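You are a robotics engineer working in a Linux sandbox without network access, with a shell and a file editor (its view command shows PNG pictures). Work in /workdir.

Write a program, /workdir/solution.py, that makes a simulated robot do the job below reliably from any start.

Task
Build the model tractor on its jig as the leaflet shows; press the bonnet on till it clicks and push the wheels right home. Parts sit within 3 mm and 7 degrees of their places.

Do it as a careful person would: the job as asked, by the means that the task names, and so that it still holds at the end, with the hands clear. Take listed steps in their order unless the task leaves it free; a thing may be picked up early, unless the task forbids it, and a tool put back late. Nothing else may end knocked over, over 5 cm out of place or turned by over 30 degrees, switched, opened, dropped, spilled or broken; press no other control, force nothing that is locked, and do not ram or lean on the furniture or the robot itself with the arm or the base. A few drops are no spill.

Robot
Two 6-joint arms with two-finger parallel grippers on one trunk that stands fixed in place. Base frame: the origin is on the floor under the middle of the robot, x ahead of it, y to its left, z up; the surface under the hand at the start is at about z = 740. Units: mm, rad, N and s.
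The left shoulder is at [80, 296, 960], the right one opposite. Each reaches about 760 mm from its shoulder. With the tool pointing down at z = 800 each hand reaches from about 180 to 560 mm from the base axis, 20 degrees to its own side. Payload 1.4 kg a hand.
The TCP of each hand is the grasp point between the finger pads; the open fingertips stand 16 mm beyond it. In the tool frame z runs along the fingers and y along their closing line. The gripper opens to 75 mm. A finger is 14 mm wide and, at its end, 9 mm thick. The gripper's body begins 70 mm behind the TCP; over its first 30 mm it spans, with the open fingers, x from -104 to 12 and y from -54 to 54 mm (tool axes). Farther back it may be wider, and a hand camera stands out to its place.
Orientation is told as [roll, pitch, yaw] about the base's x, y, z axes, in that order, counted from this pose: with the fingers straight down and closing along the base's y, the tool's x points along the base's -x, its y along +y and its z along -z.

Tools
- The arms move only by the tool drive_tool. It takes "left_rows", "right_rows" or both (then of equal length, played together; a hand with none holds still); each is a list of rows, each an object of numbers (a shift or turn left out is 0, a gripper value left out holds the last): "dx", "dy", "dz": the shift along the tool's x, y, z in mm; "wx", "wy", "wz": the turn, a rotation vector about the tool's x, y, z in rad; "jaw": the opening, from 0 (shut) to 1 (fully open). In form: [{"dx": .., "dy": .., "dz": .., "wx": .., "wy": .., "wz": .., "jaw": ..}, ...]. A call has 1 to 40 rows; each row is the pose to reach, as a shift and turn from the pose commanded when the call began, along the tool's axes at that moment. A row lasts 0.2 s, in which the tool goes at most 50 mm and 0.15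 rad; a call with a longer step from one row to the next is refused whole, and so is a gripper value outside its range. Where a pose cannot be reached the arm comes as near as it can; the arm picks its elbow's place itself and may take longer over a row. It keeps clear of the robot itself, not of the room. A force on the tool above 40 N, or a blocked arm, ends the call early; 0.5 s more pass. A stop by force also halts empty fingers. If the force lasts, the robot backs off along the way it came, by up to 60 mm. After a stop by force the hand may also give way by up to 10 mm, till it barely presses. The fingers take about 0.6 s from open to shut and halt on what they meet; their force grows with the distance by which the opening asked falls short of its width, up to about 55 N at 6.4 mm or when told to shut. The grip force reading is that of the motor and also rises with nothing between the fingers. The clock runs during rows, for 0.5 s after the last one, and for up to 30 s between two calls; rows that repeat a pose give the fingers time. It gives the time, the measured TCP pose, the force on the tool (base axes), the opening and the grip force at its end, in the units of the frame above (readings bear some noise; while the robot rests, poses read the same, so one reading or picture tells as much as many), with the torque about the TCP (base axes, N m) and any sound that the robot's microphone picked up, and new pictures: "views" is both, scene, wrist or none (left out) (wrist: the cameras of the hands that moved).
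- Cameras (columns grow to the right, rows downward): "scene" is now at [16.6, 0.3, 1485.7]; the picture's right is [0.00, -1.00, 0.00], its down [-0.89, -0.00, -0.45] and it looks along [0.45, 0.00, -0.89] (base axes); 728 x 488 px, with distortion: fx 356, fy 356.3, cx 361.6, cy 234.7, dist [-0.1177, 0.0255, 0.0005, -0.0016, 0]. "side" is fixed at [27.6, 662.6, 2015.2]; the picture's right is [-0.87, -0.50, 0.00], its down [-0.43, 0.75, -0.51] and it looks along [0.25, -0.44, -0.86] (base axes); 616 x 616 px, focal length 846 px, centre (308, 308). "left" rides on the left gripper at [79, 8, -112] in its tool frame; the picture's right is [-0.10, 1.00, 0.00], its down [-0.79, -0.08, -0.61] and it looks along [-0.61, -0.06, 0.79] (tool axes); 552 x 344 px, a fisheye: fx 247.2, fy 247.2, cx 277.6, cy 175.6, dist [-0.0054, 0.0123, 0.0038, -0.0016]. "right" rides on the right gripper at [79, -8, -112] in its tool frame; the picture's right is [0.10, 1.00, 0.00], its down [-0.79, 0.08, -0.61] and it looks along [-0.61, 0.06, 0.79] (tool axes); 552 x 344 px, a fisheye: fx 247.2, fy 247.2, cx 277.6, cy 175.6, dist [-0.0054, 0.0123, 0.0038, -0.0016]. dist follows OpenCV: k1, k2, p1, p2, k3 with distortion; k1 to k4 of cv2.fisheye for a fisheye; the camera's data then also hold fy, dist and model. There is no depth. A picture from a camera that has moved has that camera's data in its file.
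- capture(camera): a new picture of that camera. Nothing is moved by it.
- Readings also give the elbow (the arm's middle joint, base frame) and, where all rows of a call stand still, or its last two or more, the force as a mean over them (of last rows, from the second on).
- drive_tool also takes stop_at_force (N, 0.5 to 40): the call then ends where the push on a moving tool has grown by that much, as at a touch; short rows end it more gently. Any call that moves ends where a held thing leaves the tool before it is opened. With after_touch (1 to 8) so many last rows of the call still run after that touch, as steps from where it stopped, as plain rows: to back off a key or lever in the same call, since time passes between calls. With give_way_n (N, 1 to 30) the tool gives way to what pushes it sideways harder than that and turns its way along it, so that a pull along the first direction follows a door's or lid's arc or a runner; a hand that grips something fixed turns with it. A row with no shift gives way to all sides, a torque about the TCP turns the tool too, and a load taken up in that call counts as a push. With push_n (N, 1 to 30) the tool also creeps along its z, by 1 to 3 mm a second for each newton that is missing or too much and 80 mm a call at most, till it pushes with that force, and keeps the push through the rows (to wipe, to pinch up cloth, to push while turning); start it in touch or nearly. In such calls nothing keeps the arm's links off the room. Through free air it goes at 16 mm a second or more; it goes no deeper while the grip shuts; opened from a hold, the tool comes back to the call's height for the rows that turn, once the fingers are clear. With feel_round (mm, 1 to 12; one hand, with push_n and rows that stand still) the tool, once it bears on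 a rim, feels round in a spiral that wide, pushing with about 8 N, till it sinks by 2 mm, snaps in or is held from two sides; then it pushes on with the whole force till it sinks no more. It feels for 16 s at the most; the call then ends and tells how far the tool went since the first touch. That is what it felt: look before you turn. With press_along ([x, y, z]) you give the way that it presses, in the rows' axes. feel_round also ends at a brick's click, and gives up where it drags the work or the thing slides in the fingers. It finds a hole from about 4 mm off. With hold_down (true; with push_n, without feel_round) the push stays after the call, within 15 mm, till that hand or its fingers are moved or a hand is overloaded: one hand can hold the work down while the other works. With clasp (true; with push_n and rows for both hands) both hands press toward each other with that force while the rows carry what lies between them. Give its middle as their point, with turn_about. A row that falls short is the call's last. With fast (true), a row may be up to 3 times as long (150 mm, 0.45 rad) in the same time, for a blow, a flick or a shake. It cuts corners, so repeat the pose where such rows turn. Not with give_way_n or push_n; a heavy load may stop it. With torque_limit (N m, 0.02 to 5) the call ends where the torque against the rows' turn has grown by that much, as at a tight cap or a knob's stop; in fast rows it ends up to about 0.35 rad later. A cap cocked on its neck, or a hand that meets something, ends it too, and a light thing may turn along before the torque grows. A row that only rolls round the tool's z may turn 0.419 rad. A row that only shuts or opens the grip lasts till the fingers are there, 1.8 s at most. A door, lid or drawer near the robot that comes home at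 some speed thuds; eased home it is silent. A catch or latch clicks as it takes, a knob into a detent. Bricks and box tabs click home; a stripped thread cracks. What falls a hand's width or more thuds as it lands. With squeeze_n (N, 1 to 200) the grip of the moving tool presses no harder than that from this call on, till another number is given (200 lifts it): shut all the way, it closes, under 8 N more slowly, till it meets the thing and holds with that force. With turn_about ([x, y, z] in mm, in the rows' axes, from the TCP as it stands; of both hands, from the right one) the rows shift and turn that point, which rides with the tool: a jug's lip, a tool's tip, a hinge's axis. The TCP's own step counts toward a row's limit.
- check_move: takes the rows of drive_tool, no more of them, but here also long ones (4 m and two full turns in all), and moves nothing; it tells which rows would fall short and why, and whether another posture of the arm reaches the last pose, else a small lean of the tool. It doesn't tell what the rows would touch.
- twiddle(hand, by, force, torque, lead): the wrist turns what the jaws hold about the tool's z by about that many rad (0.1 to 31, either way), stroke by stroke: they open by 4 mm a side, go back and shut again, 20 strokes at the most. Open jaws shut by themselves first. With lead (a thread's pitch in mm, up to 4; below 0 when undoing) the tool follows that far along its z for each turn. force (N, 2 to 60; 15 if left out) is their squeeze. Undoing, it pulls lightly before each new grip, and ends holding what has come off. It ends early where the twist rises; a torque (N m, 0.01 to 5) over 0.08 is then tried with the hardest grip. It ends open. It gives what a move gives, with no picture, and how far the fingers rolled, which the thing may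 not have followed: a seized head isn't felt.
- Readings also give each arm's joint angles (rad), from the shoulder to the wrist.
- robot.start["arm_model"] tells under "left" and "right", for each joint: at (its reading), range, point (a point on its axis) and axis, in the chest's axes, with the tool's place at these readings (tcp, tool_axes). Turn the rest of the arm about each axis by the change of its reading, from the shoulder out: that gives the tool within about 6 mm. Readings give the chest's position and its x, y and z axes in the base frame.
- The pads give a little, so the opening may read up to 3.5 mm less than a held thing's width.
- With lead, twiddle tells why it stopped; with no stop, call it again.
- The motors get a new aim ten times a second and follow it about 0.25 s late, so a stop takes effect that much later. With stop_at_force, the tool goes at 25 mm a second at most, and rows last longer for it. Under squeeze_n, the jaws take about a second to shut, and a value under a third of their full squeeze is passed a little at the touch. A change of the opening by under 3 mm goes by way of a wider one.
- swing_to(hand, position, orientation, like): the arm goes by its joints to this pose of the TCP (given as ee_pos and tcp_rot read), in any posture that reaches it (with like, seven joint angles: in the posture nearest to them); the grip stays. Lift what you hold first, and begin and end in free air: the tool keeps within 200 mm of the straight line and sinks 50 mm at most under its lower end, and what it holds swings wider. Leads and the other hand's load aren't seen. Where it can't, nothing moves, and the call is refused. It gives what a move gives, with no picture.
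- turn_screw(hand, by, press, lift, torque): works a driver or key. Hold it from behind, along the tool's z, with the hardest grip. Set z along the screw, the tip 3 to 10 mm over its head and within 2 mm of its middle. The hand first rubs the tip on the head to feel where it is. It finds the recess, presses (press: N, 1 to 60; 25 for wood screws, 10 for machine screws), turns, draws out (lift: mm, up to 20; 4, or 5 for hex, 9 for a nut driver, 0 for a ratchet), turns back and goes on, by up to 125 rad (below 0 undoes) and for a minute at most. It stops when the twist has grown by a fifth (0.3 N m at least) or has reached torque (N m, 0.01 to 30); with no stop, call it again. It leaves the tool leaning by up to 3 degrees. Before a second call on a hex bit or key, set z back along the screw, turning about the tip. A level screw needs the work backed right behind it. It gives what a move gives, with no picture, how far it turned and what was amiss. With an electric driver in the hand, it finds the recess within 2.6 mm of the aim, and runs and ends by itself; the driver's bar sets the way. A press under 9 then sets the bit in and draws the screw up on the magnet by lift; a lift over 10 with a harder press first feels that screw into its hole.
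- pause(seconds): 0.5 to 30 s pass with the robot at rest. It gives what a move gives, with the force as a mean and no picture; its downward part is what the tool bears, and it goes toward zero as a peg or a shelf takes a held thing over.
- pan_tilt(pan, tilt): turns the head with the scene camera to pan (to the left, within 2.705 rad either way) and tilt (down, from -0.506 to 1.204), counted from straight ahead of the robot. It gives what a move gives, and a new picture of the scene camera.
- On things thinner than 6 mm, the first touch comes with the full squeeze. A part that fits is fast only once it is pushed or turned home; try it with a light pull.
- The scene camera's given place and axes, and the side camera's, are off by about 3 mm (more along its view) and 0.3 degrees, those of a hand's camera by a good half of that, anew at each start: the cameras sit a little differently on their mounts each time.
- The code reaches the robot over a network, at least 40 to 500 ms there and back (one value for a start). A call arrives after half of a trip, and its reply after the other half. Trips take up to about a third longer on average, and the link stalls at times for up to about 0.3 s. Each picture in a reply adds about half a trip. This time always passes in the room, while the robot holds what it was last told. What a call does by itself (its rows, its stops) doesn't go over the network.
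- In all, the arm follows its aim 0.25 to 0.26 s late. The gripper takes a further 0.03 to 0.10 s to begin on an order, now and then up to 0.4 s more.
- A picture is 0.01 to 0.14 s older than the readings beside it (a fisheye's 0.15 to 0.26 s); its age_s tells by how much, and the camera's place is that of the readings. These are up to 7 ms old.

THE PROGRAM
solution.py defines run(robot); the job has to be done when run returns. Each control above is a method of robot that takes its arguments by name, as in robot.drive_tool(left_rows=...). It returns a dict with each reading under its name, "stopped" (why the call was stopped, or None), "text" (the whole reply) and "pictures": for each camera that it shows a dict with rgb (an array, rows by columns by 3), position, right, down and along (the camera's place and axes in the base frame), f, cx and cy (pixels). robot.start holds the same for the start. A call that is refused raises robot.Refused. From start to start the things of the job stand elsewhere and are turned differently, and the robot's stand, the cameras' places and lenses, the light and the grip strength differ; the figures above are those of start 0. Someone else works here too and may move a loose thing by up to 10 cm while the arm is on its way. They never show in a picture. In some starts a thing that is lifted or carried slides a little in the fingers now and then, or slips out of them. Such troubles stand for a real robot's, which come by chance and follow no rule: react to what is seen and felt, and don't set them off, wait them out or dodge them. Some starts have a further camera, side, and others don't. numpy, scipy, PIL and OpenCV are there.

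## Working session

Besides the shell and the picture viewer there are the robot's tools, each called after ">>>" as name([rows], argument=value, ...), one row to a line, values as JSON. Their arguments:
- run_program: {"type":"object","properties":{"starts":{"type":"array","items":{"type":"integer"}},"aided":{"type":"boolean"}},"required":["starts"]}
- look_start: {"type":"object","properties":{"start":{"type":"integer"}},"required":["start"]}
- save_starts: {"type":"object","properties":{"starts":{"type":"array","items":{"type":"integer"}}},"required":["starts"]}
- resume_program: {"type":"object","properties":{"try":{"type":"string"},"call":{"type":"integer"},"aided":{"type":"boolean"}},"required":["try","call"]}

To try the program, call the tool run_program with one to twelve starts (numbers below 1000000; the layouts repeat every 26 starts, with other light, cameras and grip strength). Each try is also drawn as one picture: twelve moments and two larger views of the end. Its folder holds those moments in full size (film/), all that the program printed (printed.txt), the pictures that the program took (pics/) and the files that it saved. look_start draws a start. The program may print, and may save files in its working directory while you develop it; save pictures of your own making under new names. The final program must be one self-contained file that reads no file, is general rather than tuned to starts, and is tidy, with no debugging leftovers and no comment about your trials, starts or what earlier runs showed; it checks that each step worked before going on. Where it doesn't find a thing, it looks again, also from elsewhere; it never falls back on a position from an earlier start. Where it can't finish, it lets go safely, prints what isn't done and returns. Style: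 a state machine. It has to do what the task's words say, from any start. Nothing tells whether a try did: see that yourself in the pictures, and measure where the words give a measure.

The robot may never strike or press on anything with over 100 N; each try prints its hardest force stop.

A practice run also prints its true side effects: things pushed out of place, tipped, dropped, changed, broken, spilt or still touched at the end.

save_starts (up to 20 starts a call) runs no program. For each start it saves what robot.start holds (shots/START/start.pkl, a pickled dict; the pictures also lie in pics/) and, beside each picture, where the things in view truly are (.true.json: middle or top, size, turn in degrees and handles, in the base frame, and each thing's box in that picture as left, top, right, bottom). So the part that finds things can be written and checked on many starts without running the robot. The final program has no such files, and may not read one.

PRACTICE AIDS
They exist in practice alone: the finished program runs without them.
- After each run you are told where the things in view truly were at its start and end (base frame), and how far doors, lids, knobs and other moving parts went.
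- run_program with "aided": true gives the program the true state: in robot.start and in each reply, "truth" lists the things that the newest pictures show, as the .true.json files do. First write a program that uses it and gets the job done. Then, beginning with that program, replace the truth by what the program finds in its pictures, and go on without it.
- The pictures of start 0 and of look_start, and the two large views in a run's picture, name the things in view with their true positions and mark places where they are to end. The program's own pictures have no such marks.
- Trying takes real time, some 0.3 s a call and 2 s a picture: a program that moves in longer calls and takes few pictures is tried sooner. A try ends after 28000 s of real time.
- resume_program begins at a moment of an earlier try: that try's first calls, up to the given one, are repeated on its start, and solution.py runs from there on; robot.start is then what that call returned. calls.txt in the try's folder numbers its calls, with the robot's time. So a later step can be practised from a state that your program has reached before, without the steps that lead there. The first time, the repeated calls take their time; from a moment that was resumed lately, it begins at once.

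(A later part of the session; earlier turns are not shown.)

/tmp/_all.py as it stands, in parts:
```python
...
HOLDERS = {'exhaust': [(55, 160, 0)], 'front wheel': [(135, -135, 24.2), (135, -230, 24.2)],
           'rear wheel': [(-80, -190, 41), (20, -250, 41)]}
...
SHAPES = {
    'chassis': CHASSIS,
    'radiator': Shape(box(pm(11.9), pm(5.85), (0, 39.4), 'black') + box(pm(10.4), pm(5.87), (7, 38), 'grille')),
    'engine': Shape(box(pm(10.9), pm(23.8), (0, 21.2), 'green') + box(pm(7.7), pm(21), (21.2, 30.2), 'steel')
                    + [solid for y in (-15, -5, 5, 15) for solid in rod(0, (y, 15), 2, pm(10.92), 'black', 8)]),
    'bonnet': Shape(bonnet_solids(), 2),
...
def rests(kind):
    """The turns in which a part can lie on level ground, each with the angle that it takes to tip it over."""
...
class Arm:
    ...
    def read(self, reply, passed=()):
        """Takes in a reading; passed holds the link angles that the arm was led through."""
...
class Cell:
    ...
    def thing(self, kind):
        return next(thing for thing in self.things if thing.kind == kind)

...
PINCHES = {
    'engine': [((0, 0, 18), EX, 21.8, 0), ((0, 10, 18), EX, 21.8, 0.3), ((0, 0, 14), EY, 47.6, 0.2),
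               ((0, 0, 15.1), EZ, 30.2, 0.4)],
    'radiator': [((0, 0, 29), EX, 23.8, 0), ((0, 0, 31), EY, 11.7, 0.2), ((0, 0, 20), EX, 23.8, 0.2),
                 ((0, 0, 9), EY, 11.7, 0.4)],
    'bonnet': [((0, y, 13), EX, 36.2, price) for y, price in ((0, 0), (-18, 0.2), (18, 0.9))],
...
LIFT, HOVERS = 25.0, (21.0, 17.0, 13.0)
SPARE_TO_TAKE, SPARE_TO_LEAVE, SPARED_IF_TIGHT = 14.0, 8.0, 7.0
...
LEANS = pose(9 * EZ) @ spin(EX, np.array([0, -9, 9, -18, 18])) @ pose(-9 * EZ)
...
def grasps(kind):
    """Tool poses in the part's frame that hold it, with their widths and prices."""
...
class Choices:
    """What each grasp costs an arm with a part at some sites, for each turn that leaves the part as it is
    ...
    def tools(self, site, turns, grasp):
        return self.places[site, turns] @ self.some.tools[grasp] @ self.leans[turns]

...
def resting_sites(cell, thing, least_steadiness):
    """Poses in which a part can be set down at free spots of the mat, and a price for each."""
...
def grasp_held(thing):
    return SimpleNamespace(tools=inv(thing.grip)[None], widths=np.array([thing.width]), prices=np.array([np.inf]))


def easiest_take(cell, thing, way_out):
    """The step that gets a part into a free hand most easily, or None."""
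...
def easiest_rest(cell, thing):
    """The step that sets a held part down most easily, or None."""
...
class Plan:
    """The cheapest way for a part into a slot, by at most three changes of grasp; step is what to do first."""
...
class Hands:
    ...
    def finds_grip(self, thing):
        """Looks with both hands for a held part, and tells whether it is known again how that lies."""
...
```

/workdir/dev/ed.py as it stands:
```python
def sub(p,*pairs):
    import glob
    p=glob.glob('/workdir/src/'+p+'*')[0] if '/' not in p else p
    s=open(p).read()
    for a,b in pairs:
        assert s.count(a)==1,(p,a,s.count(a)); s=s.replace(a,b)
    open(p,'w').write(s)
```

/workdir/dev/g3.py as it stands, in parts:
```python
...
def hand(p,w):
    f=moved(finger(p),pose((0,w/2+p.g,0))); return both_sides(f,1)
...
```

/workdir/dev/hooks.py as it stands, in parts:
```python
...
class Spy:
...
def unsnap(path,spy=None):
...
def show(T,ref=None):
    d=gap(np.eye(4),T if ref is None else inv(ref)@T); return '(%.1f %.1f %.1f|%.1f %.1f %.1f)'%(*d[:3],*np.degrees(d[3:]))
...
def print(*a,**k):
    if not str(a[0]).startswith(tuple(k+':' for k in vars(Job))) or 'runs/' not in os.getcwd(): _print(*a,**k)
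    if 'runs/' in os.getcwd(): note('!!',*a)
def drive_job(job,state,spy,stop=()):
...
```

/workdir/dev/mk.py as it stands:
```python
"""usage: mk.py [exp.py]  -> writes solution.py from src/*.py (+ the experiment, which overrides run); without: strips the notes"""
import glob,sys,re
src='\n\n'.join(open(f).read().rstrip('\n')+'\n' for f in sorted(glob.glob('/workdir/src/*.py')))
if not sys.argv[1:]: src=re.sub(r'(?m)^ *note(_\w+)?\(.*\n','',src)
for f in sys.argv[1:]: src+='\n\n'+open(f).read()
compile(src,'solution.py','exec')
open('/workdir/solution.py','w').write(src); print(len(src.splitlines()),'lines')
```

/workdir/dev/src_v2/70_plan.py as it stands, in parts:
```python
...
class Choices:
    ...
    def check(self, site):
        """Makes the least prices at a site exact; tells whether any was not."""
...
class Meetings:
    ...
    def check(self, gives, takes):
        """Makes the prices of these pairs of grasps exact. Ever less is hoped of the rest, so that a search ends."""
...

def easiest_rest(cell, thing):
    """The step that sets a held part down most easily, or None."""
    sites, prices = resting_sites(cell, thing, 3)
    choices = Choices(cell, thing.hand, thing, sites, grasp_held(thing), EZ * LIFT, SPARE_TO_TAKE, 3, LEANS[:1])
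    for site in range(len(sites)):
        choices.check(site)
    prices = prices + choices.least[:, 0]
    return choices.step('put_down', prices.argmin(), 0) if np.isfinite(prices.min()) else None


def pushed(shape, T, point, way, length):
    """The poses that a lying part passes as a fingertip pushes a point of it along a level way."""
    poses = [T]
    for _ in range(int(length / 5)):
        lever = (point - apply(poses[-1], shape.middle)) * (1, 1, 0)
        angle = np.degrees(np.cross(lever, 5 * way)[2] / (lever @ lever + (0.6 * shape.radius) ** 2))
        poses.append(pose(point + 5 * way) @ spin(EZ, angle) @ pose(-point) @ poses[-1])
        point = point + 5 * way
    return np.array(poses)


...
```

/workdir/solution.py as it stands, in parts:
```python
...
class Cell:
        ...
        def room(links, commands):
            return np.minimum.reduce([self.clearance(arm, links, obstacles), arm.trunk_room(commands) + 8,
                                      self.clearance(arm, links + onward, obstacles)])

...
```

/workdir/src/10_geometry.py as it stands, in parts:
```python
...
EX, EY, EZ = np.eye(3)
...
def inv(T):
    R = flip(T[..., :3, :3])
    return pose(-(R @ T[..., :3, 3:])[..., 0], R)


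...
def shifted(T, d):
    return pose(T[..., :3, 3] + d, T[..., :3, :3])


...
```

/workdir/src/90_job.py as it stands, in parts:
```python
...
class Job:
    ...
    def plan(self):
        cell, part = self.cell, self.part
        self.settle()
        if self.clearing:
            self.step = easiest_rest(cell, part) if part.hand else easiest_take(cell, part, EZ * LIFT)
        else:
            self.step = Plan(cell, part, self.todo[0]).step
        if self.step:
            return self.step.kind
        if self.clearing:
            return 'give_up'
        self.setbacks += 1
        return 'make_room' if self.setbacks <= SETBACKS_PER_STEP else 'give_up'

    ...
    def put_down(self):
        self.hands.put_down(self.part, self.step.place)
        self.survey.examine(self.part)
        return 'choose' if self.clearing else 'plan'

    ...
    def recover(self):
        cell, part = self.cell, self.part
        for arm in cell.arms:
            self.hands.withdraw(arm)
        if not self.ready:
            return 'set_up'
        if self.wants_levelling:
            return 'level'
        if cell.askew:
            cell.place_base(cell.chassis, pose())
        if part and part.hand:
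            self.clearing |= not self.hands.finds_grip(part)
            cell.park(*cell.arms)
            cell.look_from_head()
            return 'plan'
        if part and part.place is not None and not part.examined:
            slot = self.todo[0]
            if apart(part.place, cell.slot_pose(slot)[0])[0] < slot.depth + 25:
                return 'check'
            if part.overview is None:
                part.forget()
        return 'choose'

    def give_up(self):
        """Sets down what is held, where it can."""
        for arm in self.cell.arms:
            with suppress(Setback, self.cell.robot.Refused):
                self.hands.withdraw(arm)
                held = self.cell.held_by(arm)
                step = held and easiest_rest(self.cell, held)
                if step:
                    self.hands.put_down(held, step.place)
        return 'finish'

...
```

```bash
cd /workdir; cat dev/hooks.py; cat dev/replay.py; cat src/55_world.py
```

```text
# ---- development hooks (never in the final file) ----
import pickle, glob, os, time, json
np.set_printoptions(precision=1, suppress=True, linewidth=170)
NAMES={'engine block':'engine','radiator':'radiator','exhaust stack':'exhaust','steering wheel':'steering wheel','tractor seat':'seat','mudguard':'mudguard','big rear wheel':'rear wheel','small front wheel':'front wheel','bonnet':'bonnet','tractor chassis':'chassis'}
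CENTRE={'bonnet':(0,0,16),'seat':(0,-0.8,19),'mudguard':(7,0,20.2),'engine':(0,0,15),'radiator':(0,0,20),'steering wheel':(0,0,6),'exhaust':(0,0,26),'front wheel':(0,0,0),'rear wheel':(0,0,0),'chassis':(0,0,66)}
def from_truth(t,B):
    kind=NAMES[t['name']]; R=spin(EZ,t['yaw']+90)
    if t.get('tilt',0)>45:
        if kind in('mudguard','engine'): R=R@spin(EY,-90 if abs(t['tilt']-90)<20 or kind=='engine' else 60)
        if kind=='radiator': R=R@spin(EX,90)
        if kind=='seat': R=R@spin(EX,69)
    return kind,pose(np.array(t['centre'])-B[:3,3])@R@pose(-np.array(CENTRE[kind],float))
_files={}
class Spy:
    def __init__(self,robot,count=0): self.__dict__.update(robot=robot,count=count,start=robot.start,Refused=robot.Refused,last=robot.start,truth=robot.start.get('truth'),file=None,skips=0)
    def __getattr__(self,name):
        f=getattr(self.robot,name)
        def call(**k):
            self.count+=1; r=f(**k); self.last=r
            if r.get('truth'): self.truth=r['truth']
            if name!='drive_tool' and 'heard' in r['text']: note('   >>',self.count,name,first(r['text'])[:100])
            if name=='drive_tool':
                t=first(r['text']).strip(' |')
                if t and (t!=self.__dict__.get('said') or 'heard' in t): note('   >>',self.count,t[:300])
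                self.said=t; self.force={s:r[s+'_force'] for s in ('left','right')}
            for cam,p in (r.get('pictures') or {}).items():
                fs=sorted(glob.glob(f'pics/*_{cam}.png'),key=lambda f:int(f[5:].split('_')[0]))
                if fs: _files[id(p['rgb'])]=(p['rgb'],os.path.abspath(fs[-1])); self.file=fs[-1]
            for key in list(_files)[:-80]: del _files[key]
            return r
        return call
def _shapes():
    d={k:v for k,v in globals().items() if isinstance(v,Shape)}; d.update({'S'+k:v for k,v in SHAPES.items()}); d.update({'F%d'%i:f[0] for i,f in enumerate(FIXTURES)}); d.update({'slot%d'%i:s for i,s in enumerate(SLOTS)}); return d
def snap(name,obj,spy):
    ids={id(v):k for k,v in _shapes().items()}
    class P(pickle.Pickler):
        def persistent_id(self,o):
            if o is spy: return ('robot',)
            if isinstance(o,type) and globals().get(o.__name__) is o and o.__module__==Shape.__module__: return ('class',o.__name__)
            if id(o) in ids: return ('shape',ids[id(o)])
            if isinstance(o,np.ndarray) and id(o) in _files: return ('rgb',_files[id(o)][1])
    with open(f'snap_{spy.count:04d}_{name}.pkl'.replace(' ',''),'wb') as f: P(f).dump(obj)
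def unsnap(path,spy=None):
    sh=_shapes()
    class U(pickle.Unpickler):
        def persistent_load(self,k):
            if k[0]=='robot': return spy
            if k[0]=='class': return globals()[k[1]]
            if k[0]=='shape': return sh[k[1]]
            if not os.path.exists(k[1]): return np.zeros((488,728,3) if 'scene' in k[1] else (344,552,3),np.uint8)
            rgb=cv2.imread(k[1])[:,:,::-1].copy(); _files[id(rgb)]=(rgb,k[1]); return rgb
    path=sorted(glob.glob(path))[-1]
    if spy: spy.count=int(os.path.basename(path).split('_')[1])
    o=U(open(path,'rb')).load()
    if spy:
        job=o[0]
        for a in job.cell.arms:
            if a.side+'_ee_pos' in spy.start: assert apart(a.chain.fk(a.q),read_pose(spy.start,a.side))[0]<4,'snapshot does not match the call'
    return o
def show(T,ref=None):
    d=gap(np.eye(4),T if ref is None else inv(ref)@T); return '(%.1f %.1f %.1f|%.1f %.1f %.1f)'%(*d[:3],*np.degrees(d[3:]))
def first(text): return ' | '.join(l for l in text.split('\n') if not l.startswith(('left_','right_','t:','chest','head')) and 'joints allow a turn' not in l)
_print=print
def note(*a):
    with open('log.txt','a') if 'runs/' in os.getcwd() else open('/dev/stdout','a') as f: _print(*a,file=f)
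def print(*a,**k):
    if not str(a[0]).startswith(tuple(k+':' for k in vars(Job))) or 'runs/' not in os.getcwd(): _print(*a,**k)
    if 'runs/' in os.getcwd(): note('!!',*a)
def drive_job(job,state,spy,stop=()):
    while state and state not in stop:
        t0=time.process_time(); w0=time.time(); snap(state,(job,state),spy); c0=spy.count
        name=job.todo[0].name if job.todo else ''
        if state not in('plan',): note(f'[{c0}] {state} {name}')
        new=job.advance(state)
        if state=='tick_off' and spy.truth: tell_fit(job,name)
        if state in('set_up',) or time.process_time()-t0>20: note(f'    ({state}: cpu {time.process_time()-t0:.0f} real {time.time()-w0:.0f})')
        state=new
    snap('end',(job,state),spy)
def start_number(): return int(os.getcwd().split('start')[-1])
def slots_named(*names): return [next(s for s in SLOTS if s.name==n) for n in names]
def tell_truth(job,kind=None):
    job.cell.robot.capture(camera='scene')
    for t in job.cell.robot.truth or []:
        k=NAMES.get(t['name'])
        if k and (kind is None or k in kind): note('   truth',k,np.array(t['centre'])-job.cell.board[:3,3],t['yaw'],t.get('tilt'))
def tell_fit(job,name):
    T={}
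    for t in job.cell.robot.truth: T.setdefault(NAMES.get(t['name']),[]).append(t)
    if 'chassis' in T: c=T['chassis'][0]; note('   truth chassis',c['centre'],c['yaw'],c.get('tilt'))
SHARES=''
def note_shares(a,b):
    global SHARES; SHARES='%.2f %.2f'%(a,b)
def off(T,ref):
    d=gap(ref,T); return '[%.1f %.1f %.1f|%.1f %.1f %.1f]'%(*d[:3],*np.degrees(d[3:]))
exec(open('/workdir/dev/world.py').read())
import json
def picture_of(f):
    p=json.load(open(f[:-3]+'json')); p['rgb']=cv2.imread(f)[:,:,::-1].copy(); return p
def replay(run,s,upto=9999):
    """views of a run without snapshots: call -> View (board frame)"""
    st=pickle.load(open(f'/workdir/shots/{s}/start.pkl','rb')); c=Cell(SimpleNamespace(start=st)); c.set_board(board_true(s%26))
    fs=sorted(glob.glob(f'/workdir/runs/{run}_start{s}/pics/*.png'),key=lambda f:int(os.path.basename(f).split('_')[0]))
    cache=f'/workdir/runs/{run}_start{s}/cams.pkl'; D=pickle.load(open(cache,'rb')) if os.path.exists(cache) else {}
    V={}
    for f in fs:
        n=int(os.path.basename(f).split('_')[0]); side=f.split('_')[-1][:-4]
        if n==0 or n>upto or side not in('left','right'): continue
        arm=c.arms[side=='right']; p=picture_of(f); k=arm.calibration
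        arm.q=arm.chain.ik(camera_pose(p)@inv(arm.read_mount))[0]
        if n not in D or D.get('upto',0)<upto:
            r=locate_camera(p['rgb'],Lens(p),k.camera(arm.q,arm.slack)[0],k.spread(arm.q,arm.slack)+np.diag([.5]*3+[1e-5]*3))
            if r: k.learn(arm.q,arm.slack,*r)
            D[n]=(r[0] if r else k.camera(arm.q,arm.slack)[0],r[1] if r else None)
        c.balances[side]=white_balance(p['rgb'],c.balances[side])
        V[n]=View(p,D[n][0],[],c.balances[side],1.0 if D[n][1] is not None else 0.3); V[n].side=side; V[n].info=D[n][1]; V[n].tool=D[n][0]@inv(arm.read_mount)
    D['upto']=max(upto,D.get('upto',0)); pickle.dump(D,open(cache,'wb'))
    return c,V
def build(c,n):
    for s in SLOTS[:n]:
        t=next(t for t in c.things if t.kind==s.kind and not t.slot); t.place=c.slot_pose(s)[0]; t.slot=s
# ----------------------------------------------------------------------------------------------
# The things of the job, and the room that they leave to the arms
# ----------------------------------------------------------------------------------------------
class Thing:
    """A part: at a place of its own, or held by a hand (then grip is its pose in the tool's frame)."""

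    def __init__(self, kind, place=None):
        self.kind, self.shape, self.place = kind, SHAPES[kind], place
        self.hand = self.grip = self.first_grip = self.width = self.slot = self.overview = None
        self.examined = False

    @property
    def pose(self):
        return self.hand.tool @ self.grip if self.hand else self.place

    @property
    def body(self):
        return self.shape, self.pose

    @property
    def middle(self):
        return apply(self.pose, self.shape.middle)

    def hold(self, hand, grip, width):
        self.hand, self.grip, self.first_grip, self.width, self.overview = hand, grip, grip, width, None

    def drop(self):
        print(f'the {self.kind} has left the {self.hand.side} hand')
        self.place, self.hand, self.examined = self.pose, None, False

    def forget(self):
        self.place = self.hand = self.grip = self.slot = None
        self.examined = False


def ground_distance(pts):
    return np.minimum(pts[..., 2] - TABLE_Z, np.maximum(beyond_mat(pts) - 2, pts[..., 2]))


def furniture_distance(pts):
    """From the leaflet, which stands behind the board, and from the wall."""
    x, y, z = np.moveaxis(pts, -1, 0)
    return np.minimum(np.maximum(np.maximum(217 + 0.344 * z - 0.94 * x, np.abs(y) - 212), z - 255), y - SIDE_WALL)


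def trunk_distance(pts):
    """From the robot's own deck and the stands of its arms, for points in the base frame."""
    beyond = np.abs(pts) - (160, 420, 870)
    deck = size(np.maximum(beyond, 0)) + np.minimum(beyond.max(-1), 0)
    return np.minimum(deck, np.maximum(np.hypot(pts[..., 0] - 60, np.abs(pts[..., 1]) - 300) - 70, pts[..., 2] - 1000))


class Obstacles:
    """Bodies at rest, to be kept clear of."""

    def __init__(self, bodies):
        self.shapes = [shape for shape, _ in bodies]
        self.inverses = inv(np.array([T for _, T in bodies]))
        self.middles = np.array([apply(T, shape.middle) for shape, T in bodies])
        self.lo, self.hi, self.radii = (np.array([getattr(shape, key) for shape in self.shapes])[:, None]
                                        for key in ('lo', 'hi', 'radius'))

    def distance(self, moving, limit=FIELD_RANGE, rough=False):
        """The least distance, up to a limit, for each pose of the moving bodies; rough: of corners only."""
        least = np.full(len(moving[0][1]), limit)
        for shape, poses in moving:
            middles = apply(self.inverses, apply(poses, shape.middle))
            near = size(np.maximum(np.maximum(self.lo - middles, middles - self.hi), 0)) < shape.radius + limit
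            if near.any():
                near &= shape.outside(apply(inv(poses), self.middles)).T < self.radii + limit
            for i in np.nonzero(near.any(1))[0]:
                other, close = self.shapes[i], np.nonzero(near[i] & (least > -2))[0]
                ours, theirs = (shape.corners, other.corners) if rough else (shape.skin, other.skin)
                for first in range(0, len(close), 200):
                    some = close[first:first + 200]
                    there = self.inverses[i] @ poses[some]
                    least[some] = np.minimum.reduce([least[some], other.nearness(there, ours, limit),
                                                     shape.nearness(inv(there), theirs, limit)])
        return least


def hand_bodies(tools, opening, finger=FINGER_HULL, palm=PALM_HULL):
    return [(finger, T) for T in finger_poses(tools, opening)] + [(palm, tools)]


def corners(bodies):
    return np.concatenate([apply(T, shape.corners) for shape, T in bodies], -2)


def hand_height(tools, opening):
    """How far a hand stays above the ground; the back of a finger may come down on the board's edge."""
    backs = [apply(T, FINGER_BACK) for T in finger_poses(tools, opening)]
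    return ground_distance(np.concatenate([corners(hand_bodies(tools, opening, FINGER, PALM)), *backs], -2)).min(-1)


def outline_points(bodies):
    return np.concatenate([apply(T, shape.sparse_skin) for shape, T in bodies], -2)


class Berth:
    """The robot keeps its arms much farther apart than their size asks; so distances from an arm count for less."""

    SCALE = 0.37

    def __init__(self, bodies):
        self.tree = KDTree(np.vstack([apply(T, shape.skin) for shape, T in bodies]))

    def distance(self, moving):
        far = FIELD_RANGE / self.SCALE
        return self.tree.query(outline_points(moving), eps=0.1, distance_upper_bound=far)[0].min(-1) * self.SCALE
```

```bash
cd /workdir; python3 mont.py runs/049_start330 2 1.2 543 546 557 560; ls runs/049_start330/snap* | tail; sed -n 30,75p src/65_cell.py | head -80; sed -n 66,125p src/65_cell.py
```

```text
runs/049_start330/snap_0457_plan.pkl
runs/049_start330/snap_0472_hand_over.pkl
runs/049_start330/snap_0472_plan.pkl
runs/049_start330/snap_0491_hand_over.pkl
runs/049_start330/snap_0491_plan.pkl
runs/049_start330/snap_0504_recover.pkl
runs/049_start330/snap_0518_end.pkl
runs/049_start330/snap_0518_finish.pkl
runs/049_start330/snap_0518_give_up.pkl
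runs/049_start330/snap_0518_plan.pkl


class Cell:
    def __init__(self, robot):
        self.robot, self.random = robot, np.random.default_rng(1)
        self.arms = [Arm(robot.start, side) for side in ('left', 'right')]
        self.balances = {camera: np.ones(3) for camera in ('left', 'right', 'scene')}
        self.chassis = Thing('chassis', pose())
        self.things = [self.chassis] + [Thing(kind) for kind in MAIN_PAINTS for slot in SLOTS if slot.kind == kind]
        self.views, self.head, self.sound_samples = [], None, []
        self.latched = self.askew = False
        self.set_board(pose((420, 0, 750)))

    def ask(self, control, **arguments):
        """Calls one of the robot's controls, and listens for the bonnet's catch."""
        reply = getattr(self.robot, control)(**arguments)
        for sound in re.findall(r'\b(?:snap|click|pop)', reply['text'].partition('heard')[2]):
            self.latched = sound != 'pop'
        return reply

    def set_board(self, board):
        self.board, self.deck = board, (DECK, inv(board))
        for arm in self.arms:
            arm.calibration.from_base = inv(board)

    def other(self, arm):
        return self.arms[arm is self.arms[0]]

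    def thing(self, kind):
        return next(thing for thing in self.things if thing.kind == kind)

    def loose(self):
        return [thing for thing in self.things[1:] if not thing.slot and not thing.hand]

    def missing(self):
        return [thing for thing in self.loose() if thing.place is None]

    def held_by(self, arm):
        return next((thing for thing in self.things if thing.hand is arm), None)

    def free_arms(self):
        return [arm for arm in self.arms if not self.held_by(arm)]

    @property
    def lean(self):
        """By how many degrees the chassis leans to its right and forward."""

    def held_by(self, arm):
        return next((thing for thing in self.things if thing.hand is arm), None)

    def free_arms(self):
        return [arm for arm in self.arms if not self.held_by(arm)]

    @property
    def lean(self):
        """By how many degrees the chassis leans to its right and forward."""
        return np.degrees(np.arcsin(self.chassis.pose[:2, 2]))

    @property
    def leans(self):
        return bool((np.abs(self.lean) > LEVEL).any())

    @property
    def off_jig(self):
        return size((apply(self.chassis.pose, KEEL) - KEEL)[:, :2]).max() > 9

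    def slot_pose(self, slot):
        """Where a part belongs, and the way that it comes out."""
        base = self.thing(slot.on).pose
        return base @ slot.place, base[:3, :3] @ slot.way_out

    def nearest_seat(self, slot, T):
        """Of the poses, all alike, in which a part sits in a slot: the one that is turned least from T."""
        seats = self.slot_pose(slot)[0] @ symmetries(slot.kind)
        return seats[apart(seats, T)[1].argmin()]

    def bodies(self, *left_out):
        return FIXTURES + [thing.body for thing in self.things if thing not in left_out and thing.pose is not None]

    def robot_bodies(self, *arms):
        return [body for arm in arms for body in arm.bodies(finger=FINGER, palm=PALM)]

    # -- room to move ---------------------------------------------------------------------------
    def obstacles(self, arm, more=(), left_out=None):
        """What an arm has to keep clear of; more holds bodies of the other arm as it will be later."""
        other = [*self.other(arm).bodies(), *more]
        return Obstacles([*self.bodies(self.held_by(arm), left_out), *other]), Berth(other)

    def clearance(self, arm, links, obstacles, rough=False, opening=None):
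        moving, held = arm.bodies(links, opening), self.held_by(arm)
        (things, other_arm), load = obstacles, [(held.shape, moving[-1][1] @ held.grip)] if held else []
        pts = corners(moving + load)
        return np.minimum.reduce([ground_distance(pts).min(-1), furniture_distance(pts).min(-1),
                                  things.distance(moving + load, rough=rough), other_arm.distance(moving)])

    def vias(self, arm, ends):
        """Postures above and behind the ends of a move, toward home, and some at random."""
        tools = arm.tool_at(ends)
        near, margin = arm.links_for(np.concatenate([shifted(tools, EZ * d) for d in (25, 60, 110)]
                                                    + [backed(tools, d) for d in (30, 80, 150)]
                                                    + [shifted(tools, (d / 6, 0, d)) for d in (60, 130)]), 1)
        folded = [ends + share * (arm.home - ends) * (0, 1, 1, 1, 0, 0) for share in (0.15, 0.3, 0.6, 1.0)]
        drawn = ends[0] + self.random.random((30, 6)) * (ends[1] - ends[0])
        drawn += self.random.random((30, 1)) * (arm.home - drawn) + self.random.normal(0, 0.2, (30, 6))
        return np.clip(np.vstack([near[margin > -0.15], *folded, arm.home, *arm.trail, drawn]),
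                       arm.chain.lo + 0.04, arm.chain.hi - 0.04)
```

View /workdir/v/a.png

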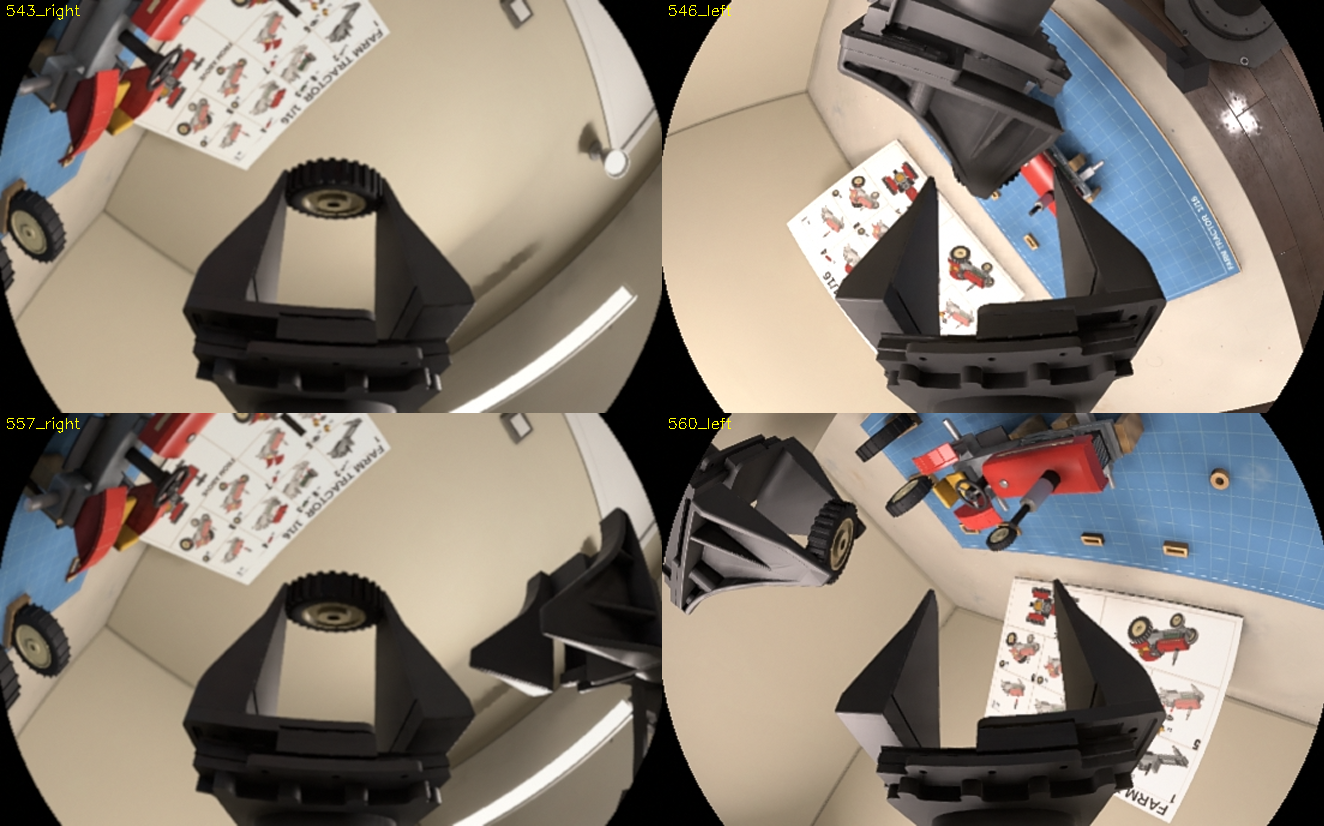

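```bash
cd /workdir; cat dev/world.py | head -40; grep -n "def rests" -A32 src/*.py | cut -d- -f3- | cut -c1-170; grep -n "^HOLDERS" -A4 src/*.py
```

```text
exec(open('/workdir/dev/lib.py').read())
import inspect
def use(*fs):
    for f in fs: exec(compile(open('/workdir/dev/'+f).read(),f,'exec'),inspect.stack()[1].frame.f_globals)
use('hooks.py')
def fake_cell(s):
    st=pickle.load(open(f'/workdir/shots/{s}/start.pkl','rb')); c=Cell(SimpleNamespace(start=st)); B=board_true(s); c.set_board(B)
    for a in c.arms: a.q=a.home.copy()
    c.things=[c.chassis]
    for t in truths(s%26):
        if t['name'] in NAMES and 'chassis' not in t['name']: c.things.append(Thing(*from_truth(t,B)))
    return c
def closeup(v,target,span,bodies=(),others=(),px=440,g=0.7,text=''):
    z=np.asarray(target,float)-v.eye; dist=norm(z); z=unit(z); x=unit(np.cross(z,EZ if z[2]>-0.97 else EX)); R=np.stack([x,np.cross(z,x),z],1); f=px*dist/span; q=(np.arange(px)-px/2+0.5)/f
    uv=v.lens.project(np.stack([*np.meshgrid(q,q),np.ones((px,px))],-1)@R.T@v.cam[:3,:3]).astype(np.float32)
    im=gam(cv2.remap(v.rgb,uv,None,cv2.INTER_LANCZOS4)[:,:,::-1].copy(),g)
    for k,(sh,T) in enumerate(bodies):
        E=sh.edges; eye=apply(inv(T),v.eye); d=E.p-eye; a,b=(E.n1*unit(d)).sum(1),(E.n2*unit(d)).sum(1)
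        i=np.nonzero((a*b<0)|(E.sharp&(np.maximum(a,b)<-0.12)))[0]; i=i[v.sees(apply(T,E.p[i]),[o for o in others if o[0] is not sh])]; i=i[sh.hits(eye,unit(d[i]))[0]>size(d[i])-0.8]
        cc=(apply(T,E.p[i])-v.eye)@R
        for p in cc[:,:2]/cc[:,2:]*f+px/2-0.5: cv2.circle(im,(int(p[0]*8),int(p[1]*8)),7,[(0,255,0),(255,0,255),(0,255,255),(255,128,0)][k%4],-1,cv2.LINE_AA,3)
    cv2.putText(im,text or '%.0f'%dist,(5,15),0,0.45,(0,255,255)); return im
def out(ims,cols=3,f='a'): mont(ims,f'/workdir/v/{f}.png',cols,1)
def surveys(run='020'):
    return {int(f.split('start')[1].split('/')[0]):unsnap(f) for f in sorted(glob.glob(f'/workdir/runs/{run}_start*/snap*survey.pkl'))}
def relocated(run='020'):
    S=surveys(run); f=f'/workdir/dev/cams{run}.pkl'
    if not os.path.exists(f):
        D={}
        for s,c in S.items():
            for a in c.arms:
                vs=[(i,v) for i,v in enumerate(c.views) if v.arm is a and v.trust==1]; k=Calibration(a.chain,a.mount,c.board)
                for (i,v),(q,sl,cam,w) in zip(vs,a.calibration.samples):
                    r=locate_camera(v.rgb,v.lens,k.camera(q,sl)[0],k.spread(q,sl))
                    if r: k.learn(q,sl,*r); D[s,i]=k.camera(q,sl)[0]
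                D[s,a.side]=(k.terms,k.doubt,k.samples,k.rest)
        pickle.dump(D,open(f,'wb'))
    D=pickle.load(open(f,'rb'))
    for s,c in S.items():
        for a in c.arms: k=a.calibration; k.terms,k.doubt,k.samples,k.rest=D[s,a.side]
src/52_search.py:33:def rests(kind):
    """The turns in which a part can lie on level ground, each with the angle that it takes to tip it over."""
    shape, found = SHAPES[kind], []
    hulls = [ConvexHull(v) for v, _ in shape.solids]
    centre = np.average([hull.points.mean(0) for hull in hulls], 0, [hull.volume for hull in hulls])
    for plane in np.unique(ConvexHull(shape.corners).equations.round(3), axis=0):
        down, height = unit(plane[:3]), -plane[:3] @ centre - plane[3]
        R = Rotation.align_vectors([-EZ], [down])[0].as_matrix()
        pts = (shape.corners - centre) @ R.T
        feet = pts[pts[:, 2] < 0.25 - height, :2]
        found.append((np.degrees(np.arctan2(-ConvexHull(feet, qhull_options='QJ').equations[:, 2].max(), height)), R))
    kept = []
    for steadiness, R in sorted(found, key=lambda rest: -rest[0]):
        if steadiness > 3 and all((symmetries(kind)[:, :3, :3] @ other[2] @ R[2]).max() < 0.93 for _, other in kept):
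            kept.append((steadiness, R))
    return kept


@lru_cache
def resting_turns(kind):
    """Poses about the part's middle: each way to rest, turned round the vertical in steps."""
    kept = np.zeros((0, 4, 4))
    for T in np.concatenate([turns_about(EZ, 24) @ pose(R=R) for _, R in rests(kind)]):
        if np.einsum('nij,sij->ns', kept, T @ symmetries(kind)).max(initial=0) < 2 + 2 * np.cos(deg(11)):
            kept = np.concatenate([kept, [T]])
    return kept @ pose(-SHAPES[kind].middle)


class Patch:
    """What a view shows on a level grid: the evidence, from -1 to 1, for something of a given paint."""

    def __init__(self, view, middle, half, step, others):
        self.eye, self.step, (nx, ny) = view.eye, step, np.round(np.broadcast_to(half, 2) / step).astype(int)
src/45_models.py:23:HOLDERS = {'exhaust': [(55, 160, 0)], 'front wheel': [(135, -135, 24.2), (135, -230, 24.2)],
src/45_models.py-24-           'rear wheel': [(-80, -190, 41), (20, -250, 41)]}
src/45_models.py-25-FIXTURES = [(JIG, pose()), (Shape(rod(2, (0, 0), 7.7, (0, 7.6), 'wood', 12)), pose(HOLDERS['exhaust'][0]))]
src/45_models.py-26-FIXTURES += [(Shape(pocket(0, 0, *half, 4, (0, height), 'wood')), pose((x, y, 0)))
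src/45_models.py-27-             for half, height, places in (((2.7, 9.8), 8, [(145, 110, 0), (145, 5, 0)]),
```

```bash
cd /workdir; python3 - <<'E'
exec(open('/workdir/dev/ed.py').read())
sub('70_',('''def easiest_rest(cell, thing):
    """The step that sets a held part down most easily, or None."""
    sites, prices = resting_sites(cell, thing, 3)
    choices = Choices(cell, thing.hand, thing, sites, grasp_held(thing), EZ * LIFT, SPARE_TO_TAKE, 3, LEANS[:1])
''','''def easiest_rest(cell, thing, height=0.0):
    """The step that sets a held part down most easily, or None. A height leaves room for fingers under the part."""
    sites, prices = resting_sites(cell, thing, 3)
    sites = shifted(sites, height * EZ)
    choices = Choices(cell, thing.hand, thing, sites, grasp_held(thing), EZ * LIFT, SPARE_TO_TAKE, 3, LEANS[:1])
'''))
sub('90_',('''        if self.clearing:
            self.step = easiest_rest(cell, part) if part.hand else easiest_take(cell, part, EZ * LIFT)
        else:
            self.step = Plan(cell, part, self.todo[0]).step
''','''        if self.clearing:
            self.step = easiest_rest(cell, part) if part.hand else easiest_take(cell, part, EZ * LIFT)
            self.clearing = bool(self.step) or part.kind != self.todo[0].kind
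        if not self.clearing:
            self.step = Plan(cell, part, self.todo[0]).step
'''),
('''            self.clearing |= not self.hands.finds_grip(part)
''','''            may_roll = part.kind in HOLDERS  # so it is set down only as a last resort
            self.clearing |= not self.hands.finds_grip(part) and (not may_roll or self.setbacks > 3)
'''),
('''                step = held and easiest_rest(self.cell, held)
                if step:
                    self.hands.put_down(held, step.place)
''','''                steps = (easiest_rest(self.cell, held, height) for height in (0, 6, 12, 20, 30) if held)
                for step in islice(filter(None, steps), 1):
                    self.hands.put_down(held, step.place)
'''))
E
cat src/00_head.py; cat dev/lib.py | head -20
cat > dev/h1.py <<'E'
exec(open('/workdir/dev/world.py').read())
job,state=unsnap('/workdir/runs/049_start330/snap_0518_plan.pkl')
cell=job.cell; part=job.part
print(state,job.clearing,part.kind,part.hand.side,show(part.grip))
for h in (0,6,12,20,30):
    t=time.time(); s=easiest_rest(cell,part,h); print(h,s and show(s.place),'%.1f'%(time.time()-t))
t=time.time(); print(job.plan(), job.clearing, time.time()-t)
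rng=np.random.default_rng(0)
for kind in PINCHES:
    print(kind,[round(r[0]) for r in rests(kind)])
    g=grasps(kind); res=[]
    part.kind,part.shape=kind,SHAPES[kind]
    for i in rng.choice(len(g.tools),6):
        part.grip,part.width=inv(g.tools[i]),g.widths[i]
        res.append(next((h for h in (0,6,12,20,30) if easiest_rest(cell,part,h)),None))
    print('   ',res)
E
OMP_NUM_THREADS=1 timeout 500 python3 -u dev/h1.py | cat
```

```text
"""Builds the model tractor on its jig, in the order of the leaflet."""
import re
from contextlib import suppress
from copy import copy
from functools import cached_property, lru_cache, partial, reduce
from itertools import count, product
from types import SimpleNamespace

import cv2
import numpy as np
from scipy import ndimage
from scipy.sparse.csgraph import shortest_path
from scipy.spatial import ConvexHull, KDTree
from scipy.spatial.transform import Rotation

PIXEL_ORIGIN = -0.5
FIELD_RANGE = 22.0
import glob, json, pickle, os, sys, time
_src = ''.join(open(f).read() + '\n\n' for f in sorted(glob.glob('/workdir/src/*.py')))
open('/tmp/_all.py','w').write(_src)
exec(compile(_src, '/tmp/_all.py', 'exec'))
sys.path.insert(0,'/workdir')
from mont import mont
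norm=lambda v:float(np.linalg.norm(v))
np.set_printoptions(precision=2, suppress=True, linewidth=170)
def loadpic(f):
    f=f[:-4] if f.endswith('.png') else f
    d=json.load(open(f+'.json')); d['rgb']=cv2.imread(f+'.png')[:,:,::-1].copy()
    for k in ('position','right','down','along'): d[k]=np.array(d[k])
    return d
def campose(d):
    R=np.stack([d['right'],d['down'],d['along']],1); u,s,vt=np.linalg.svd(R)
    return pose(d['position'],u@vt)
def save(f,rgb): cv2.imwrite(f,np.clip(rgb,0,255).astype(np.uint8)[:,:,::-1] if rgb.ndim==3 else np.clip(rgb,0,255).astype(np.uint8))
def truths(s):
    th={}
    for f in glob.glob(f'/workdir/shots/{s}/pics/*.true.json'):
plan True front wheel right (-0.5 0.2 6.1|26.5 114.0 -47.2)
0 None 0.0
6 (20.0 -145.0 12.5|80.2 -61.5 80.2) 1.4
12 (20.0 -145.0 18.5|80.2 -61.5 80.2) 0.2
20 (20.0 -145.0 26.5|80.2 -61.5 80.2) 0.3
30 (20.0 -145.0 36.5|100.8 -41.8 100.8) 0.3
  plan 4.4 hand_over/right insert/left
hand_over False 0.9658312797546387
engine [38, 34, 25, 17]
    [0, 0, 0, 0, 0, 20]
radiator [64, 26, 17, 16]
    [20, 12, 0, 12, 12, 0]
bonnet [47, 26, 26, 12, 6]
    [6, 20, 0, 0, 12, 30]
exhaust [11, 7, 5]
    [0, 0, 0, 0, 12, 0]
seat [42, 31, 18, 18, 13, 10, 6, 6]
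    [0, 0, 12, 30, 0, 0]
steering wheel [52, 42]
    [None, None, None, None, None, 0]
mudguard [67, 17, 11, 10, 10, 5]
    [0, 0, 0, 0, 12, 12]
front wheel [48, 6]
    [0, 20, 0, 0, 0, 0]
rear wheel [34, 6]
    [0, 0, 0, 0, 0, 0]
```

```bash
cd /workdir; python3 - <<'E'
exec(open('/workdir/dev/ed.py').read())
s=open('/workdir/src/70_plan.py').read()
a=s.index('def easiest_rest'); b=s.index('def pushed')
s=s[:a]+'''def easiest_rest(cell, thing, highest=0):
    """The step that sets a held part down most easily, or None; so high over the mat, if the hand needs the room."""
    sites, site_prices = resting_sites(cell, thing, 3)
    for height in range(0, highest + 1, 6):
        choices = Choices(cell, thing.hand, thing, shifted(sites, height * EZ), grasp_held(thing),
                          EZ * LIFT, SPARE_TO_TAKE, 3, LEANS[:1])
        for site in range(len(sites)):
            choices.check(site)
        prices = site_prices + choices.least[:, 0]
        if np.isfinite(prices.min()):
            return choices.step('put_down', prices.argmin(), 0)
    return None


'''+s[b:]
open('/workdir/src/70_plan.py','w').write(s)
sub('90_',('''                steps = (easiest_rest(self.cell, held, height) for height in (0, 6, 12, 20, 30) if held)
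                for step in islice(filter(None, steps), 1):
                    self.hands.put_down(held, step.place)
''','''                step = held and easiest_rest(self.cell, held, 48)
                if step:
                    self.hands.put_down(held, step.place)
'''))
E
ls dev/x*; cat dev/x_all.py 2>/dev/null; python3 dev/mk.py; python3 dev/lint.py; cp solution.py dev/final_v3.py; rm -rf dev/src_v3; cp -r src dev/src_v3
```

```text
dev/x.py
dev/x2.py
dev/x_drop.py
dev/x_shove.py
dev/x_spin.py
3062 lines
unused def run 3059
long lines []
```

```bash
cd /workdir; cat dev/x.py; echo ------; cat dev/x2.py; echo -----; cat dev/x_drop.py; df -h /workdir | tail -1; du -sh runs
```

```text
def run(robot):
    spy=Spy(robot); job=Job(spy)
    drive_job(job,'set_up',spy)
    import resource; print('rss',resource.getrusage(resource.RUSAGE_SELF).ru_maxrss//1024,'cpu %.0f'%time.process_time())
------
def run(robot):
    spy=Spy(robot); job=Job(spy); cell=job.cell
    for arm in cell.arms: cell.follow(arm,[arm.home],32)
    arm=cell.arms[0]
    def probe(tag):
        for a in cell.arms:
            o=[]
            for s in (1,-1):
                cell.follow(a,[a.home-s*0.08],32); r=cell.follow(a,[a.home],16,rest=4)
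                o.append(a.chain.ik(a.command)[0]-a.q)
            print(tag,a.side,np.round((o[0]+o[1])*500),np.round((o[0]-o[1])*500))
        return r
    r=probe('before')
    r=spy.drive_tool(left_rows=[dict(dx=10,dy=-5,wz=0.05)]*2,right_rows=[dict(dx=10,dy=-5,wx=0.05)]*2)
    for a in cell.arms: a.read(r)
    for a in cell.arms:
        s=a.side; t0=r['t']; p0=read_pose(r,s)
        r=spy.swing_to(hand=s,position=list(r[s+'_ee_pos']),orientation=list(r[s+'_tcp_rot']),like=list(r[s+'_joint angles']))
        print('swing',r['t']-t0,show(read_pose(r,s),p0),first(r['text'])[:200]); a.command=p0; a.read(r)
    r=probe('after')
    r=spy.drive_tool(left_rows=[dict(jaw=0)],squeeze_n=12); print(r['t'],r['left_gripper_width'],r['left_grip_force'],first(r['text']))
    r=spy.drive_tool(left_rows=[dict(jaw=1)]); print(r['t'],r['left_gripper_width'],r['left_grip_force'])
    r=probe('after2')
-----
class Clumsy(Spy):
    """Practice only: lets a carried part go now and then, to try the recovery."""
    def drive_tool(self,**k):
        call=Spy.__getattr__(self,'drive_tool'); job=self.__dict__.get('job')
        side='left' if 'left_rows' in k else 'right'; rows=k[side+'_rows']
        arm=job and next(a for a in job.cell.arms if a.side==side); held=job and job.cell.held_by(arm)
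        if not held or arm.retreat or len(rows)<12 or self.drops>=4 or held.kind=='rear wheel' and self.__dict__.get('rear') or self.rng.random()>0.16: return call(**k)
        self.drops+=1; n=int(self.rng.integers(5,len(rows)-2)); rows=[dict(r) for r in rows[:n]]
        self.rear=self.__dict__.get('rear') or held.kind=='rear wheel'
        rows[n-2]['jaw']=min(1.0,(arm.opening+20)/75); call(**{side+'_rows':rows})
        r=dict(call(**{side+'_rows':[{'jaw':0.0}]})); note('  DROPPED',held.kind,'from',apply(inv(job.cell.board),r[side+'_ee_pos']))
        r['stopped']=f'stopped in row {n} ({side} hand): the held thing left the tool'
        return r
def run(robot):
    spy=Clumsy(robot); spy.drops=0; spy.rng=np.random.default_rng(start_number()); job=Job(spy); spy.job=job
    drive_job(job,'set_up',spy)
/dev/vda        252G   18G   64G  22% /
16G	runs
```

```bash
cd /workdir; cat > dev/x.py <<'E'
def run(robot):
    spy=Spy(robot); job=Job(spy)
    drive_job(job,'set_up',spy)
E
python3 dev/mk.py dev/hooks.py dev/x.py
```

```text
3189 lines
```

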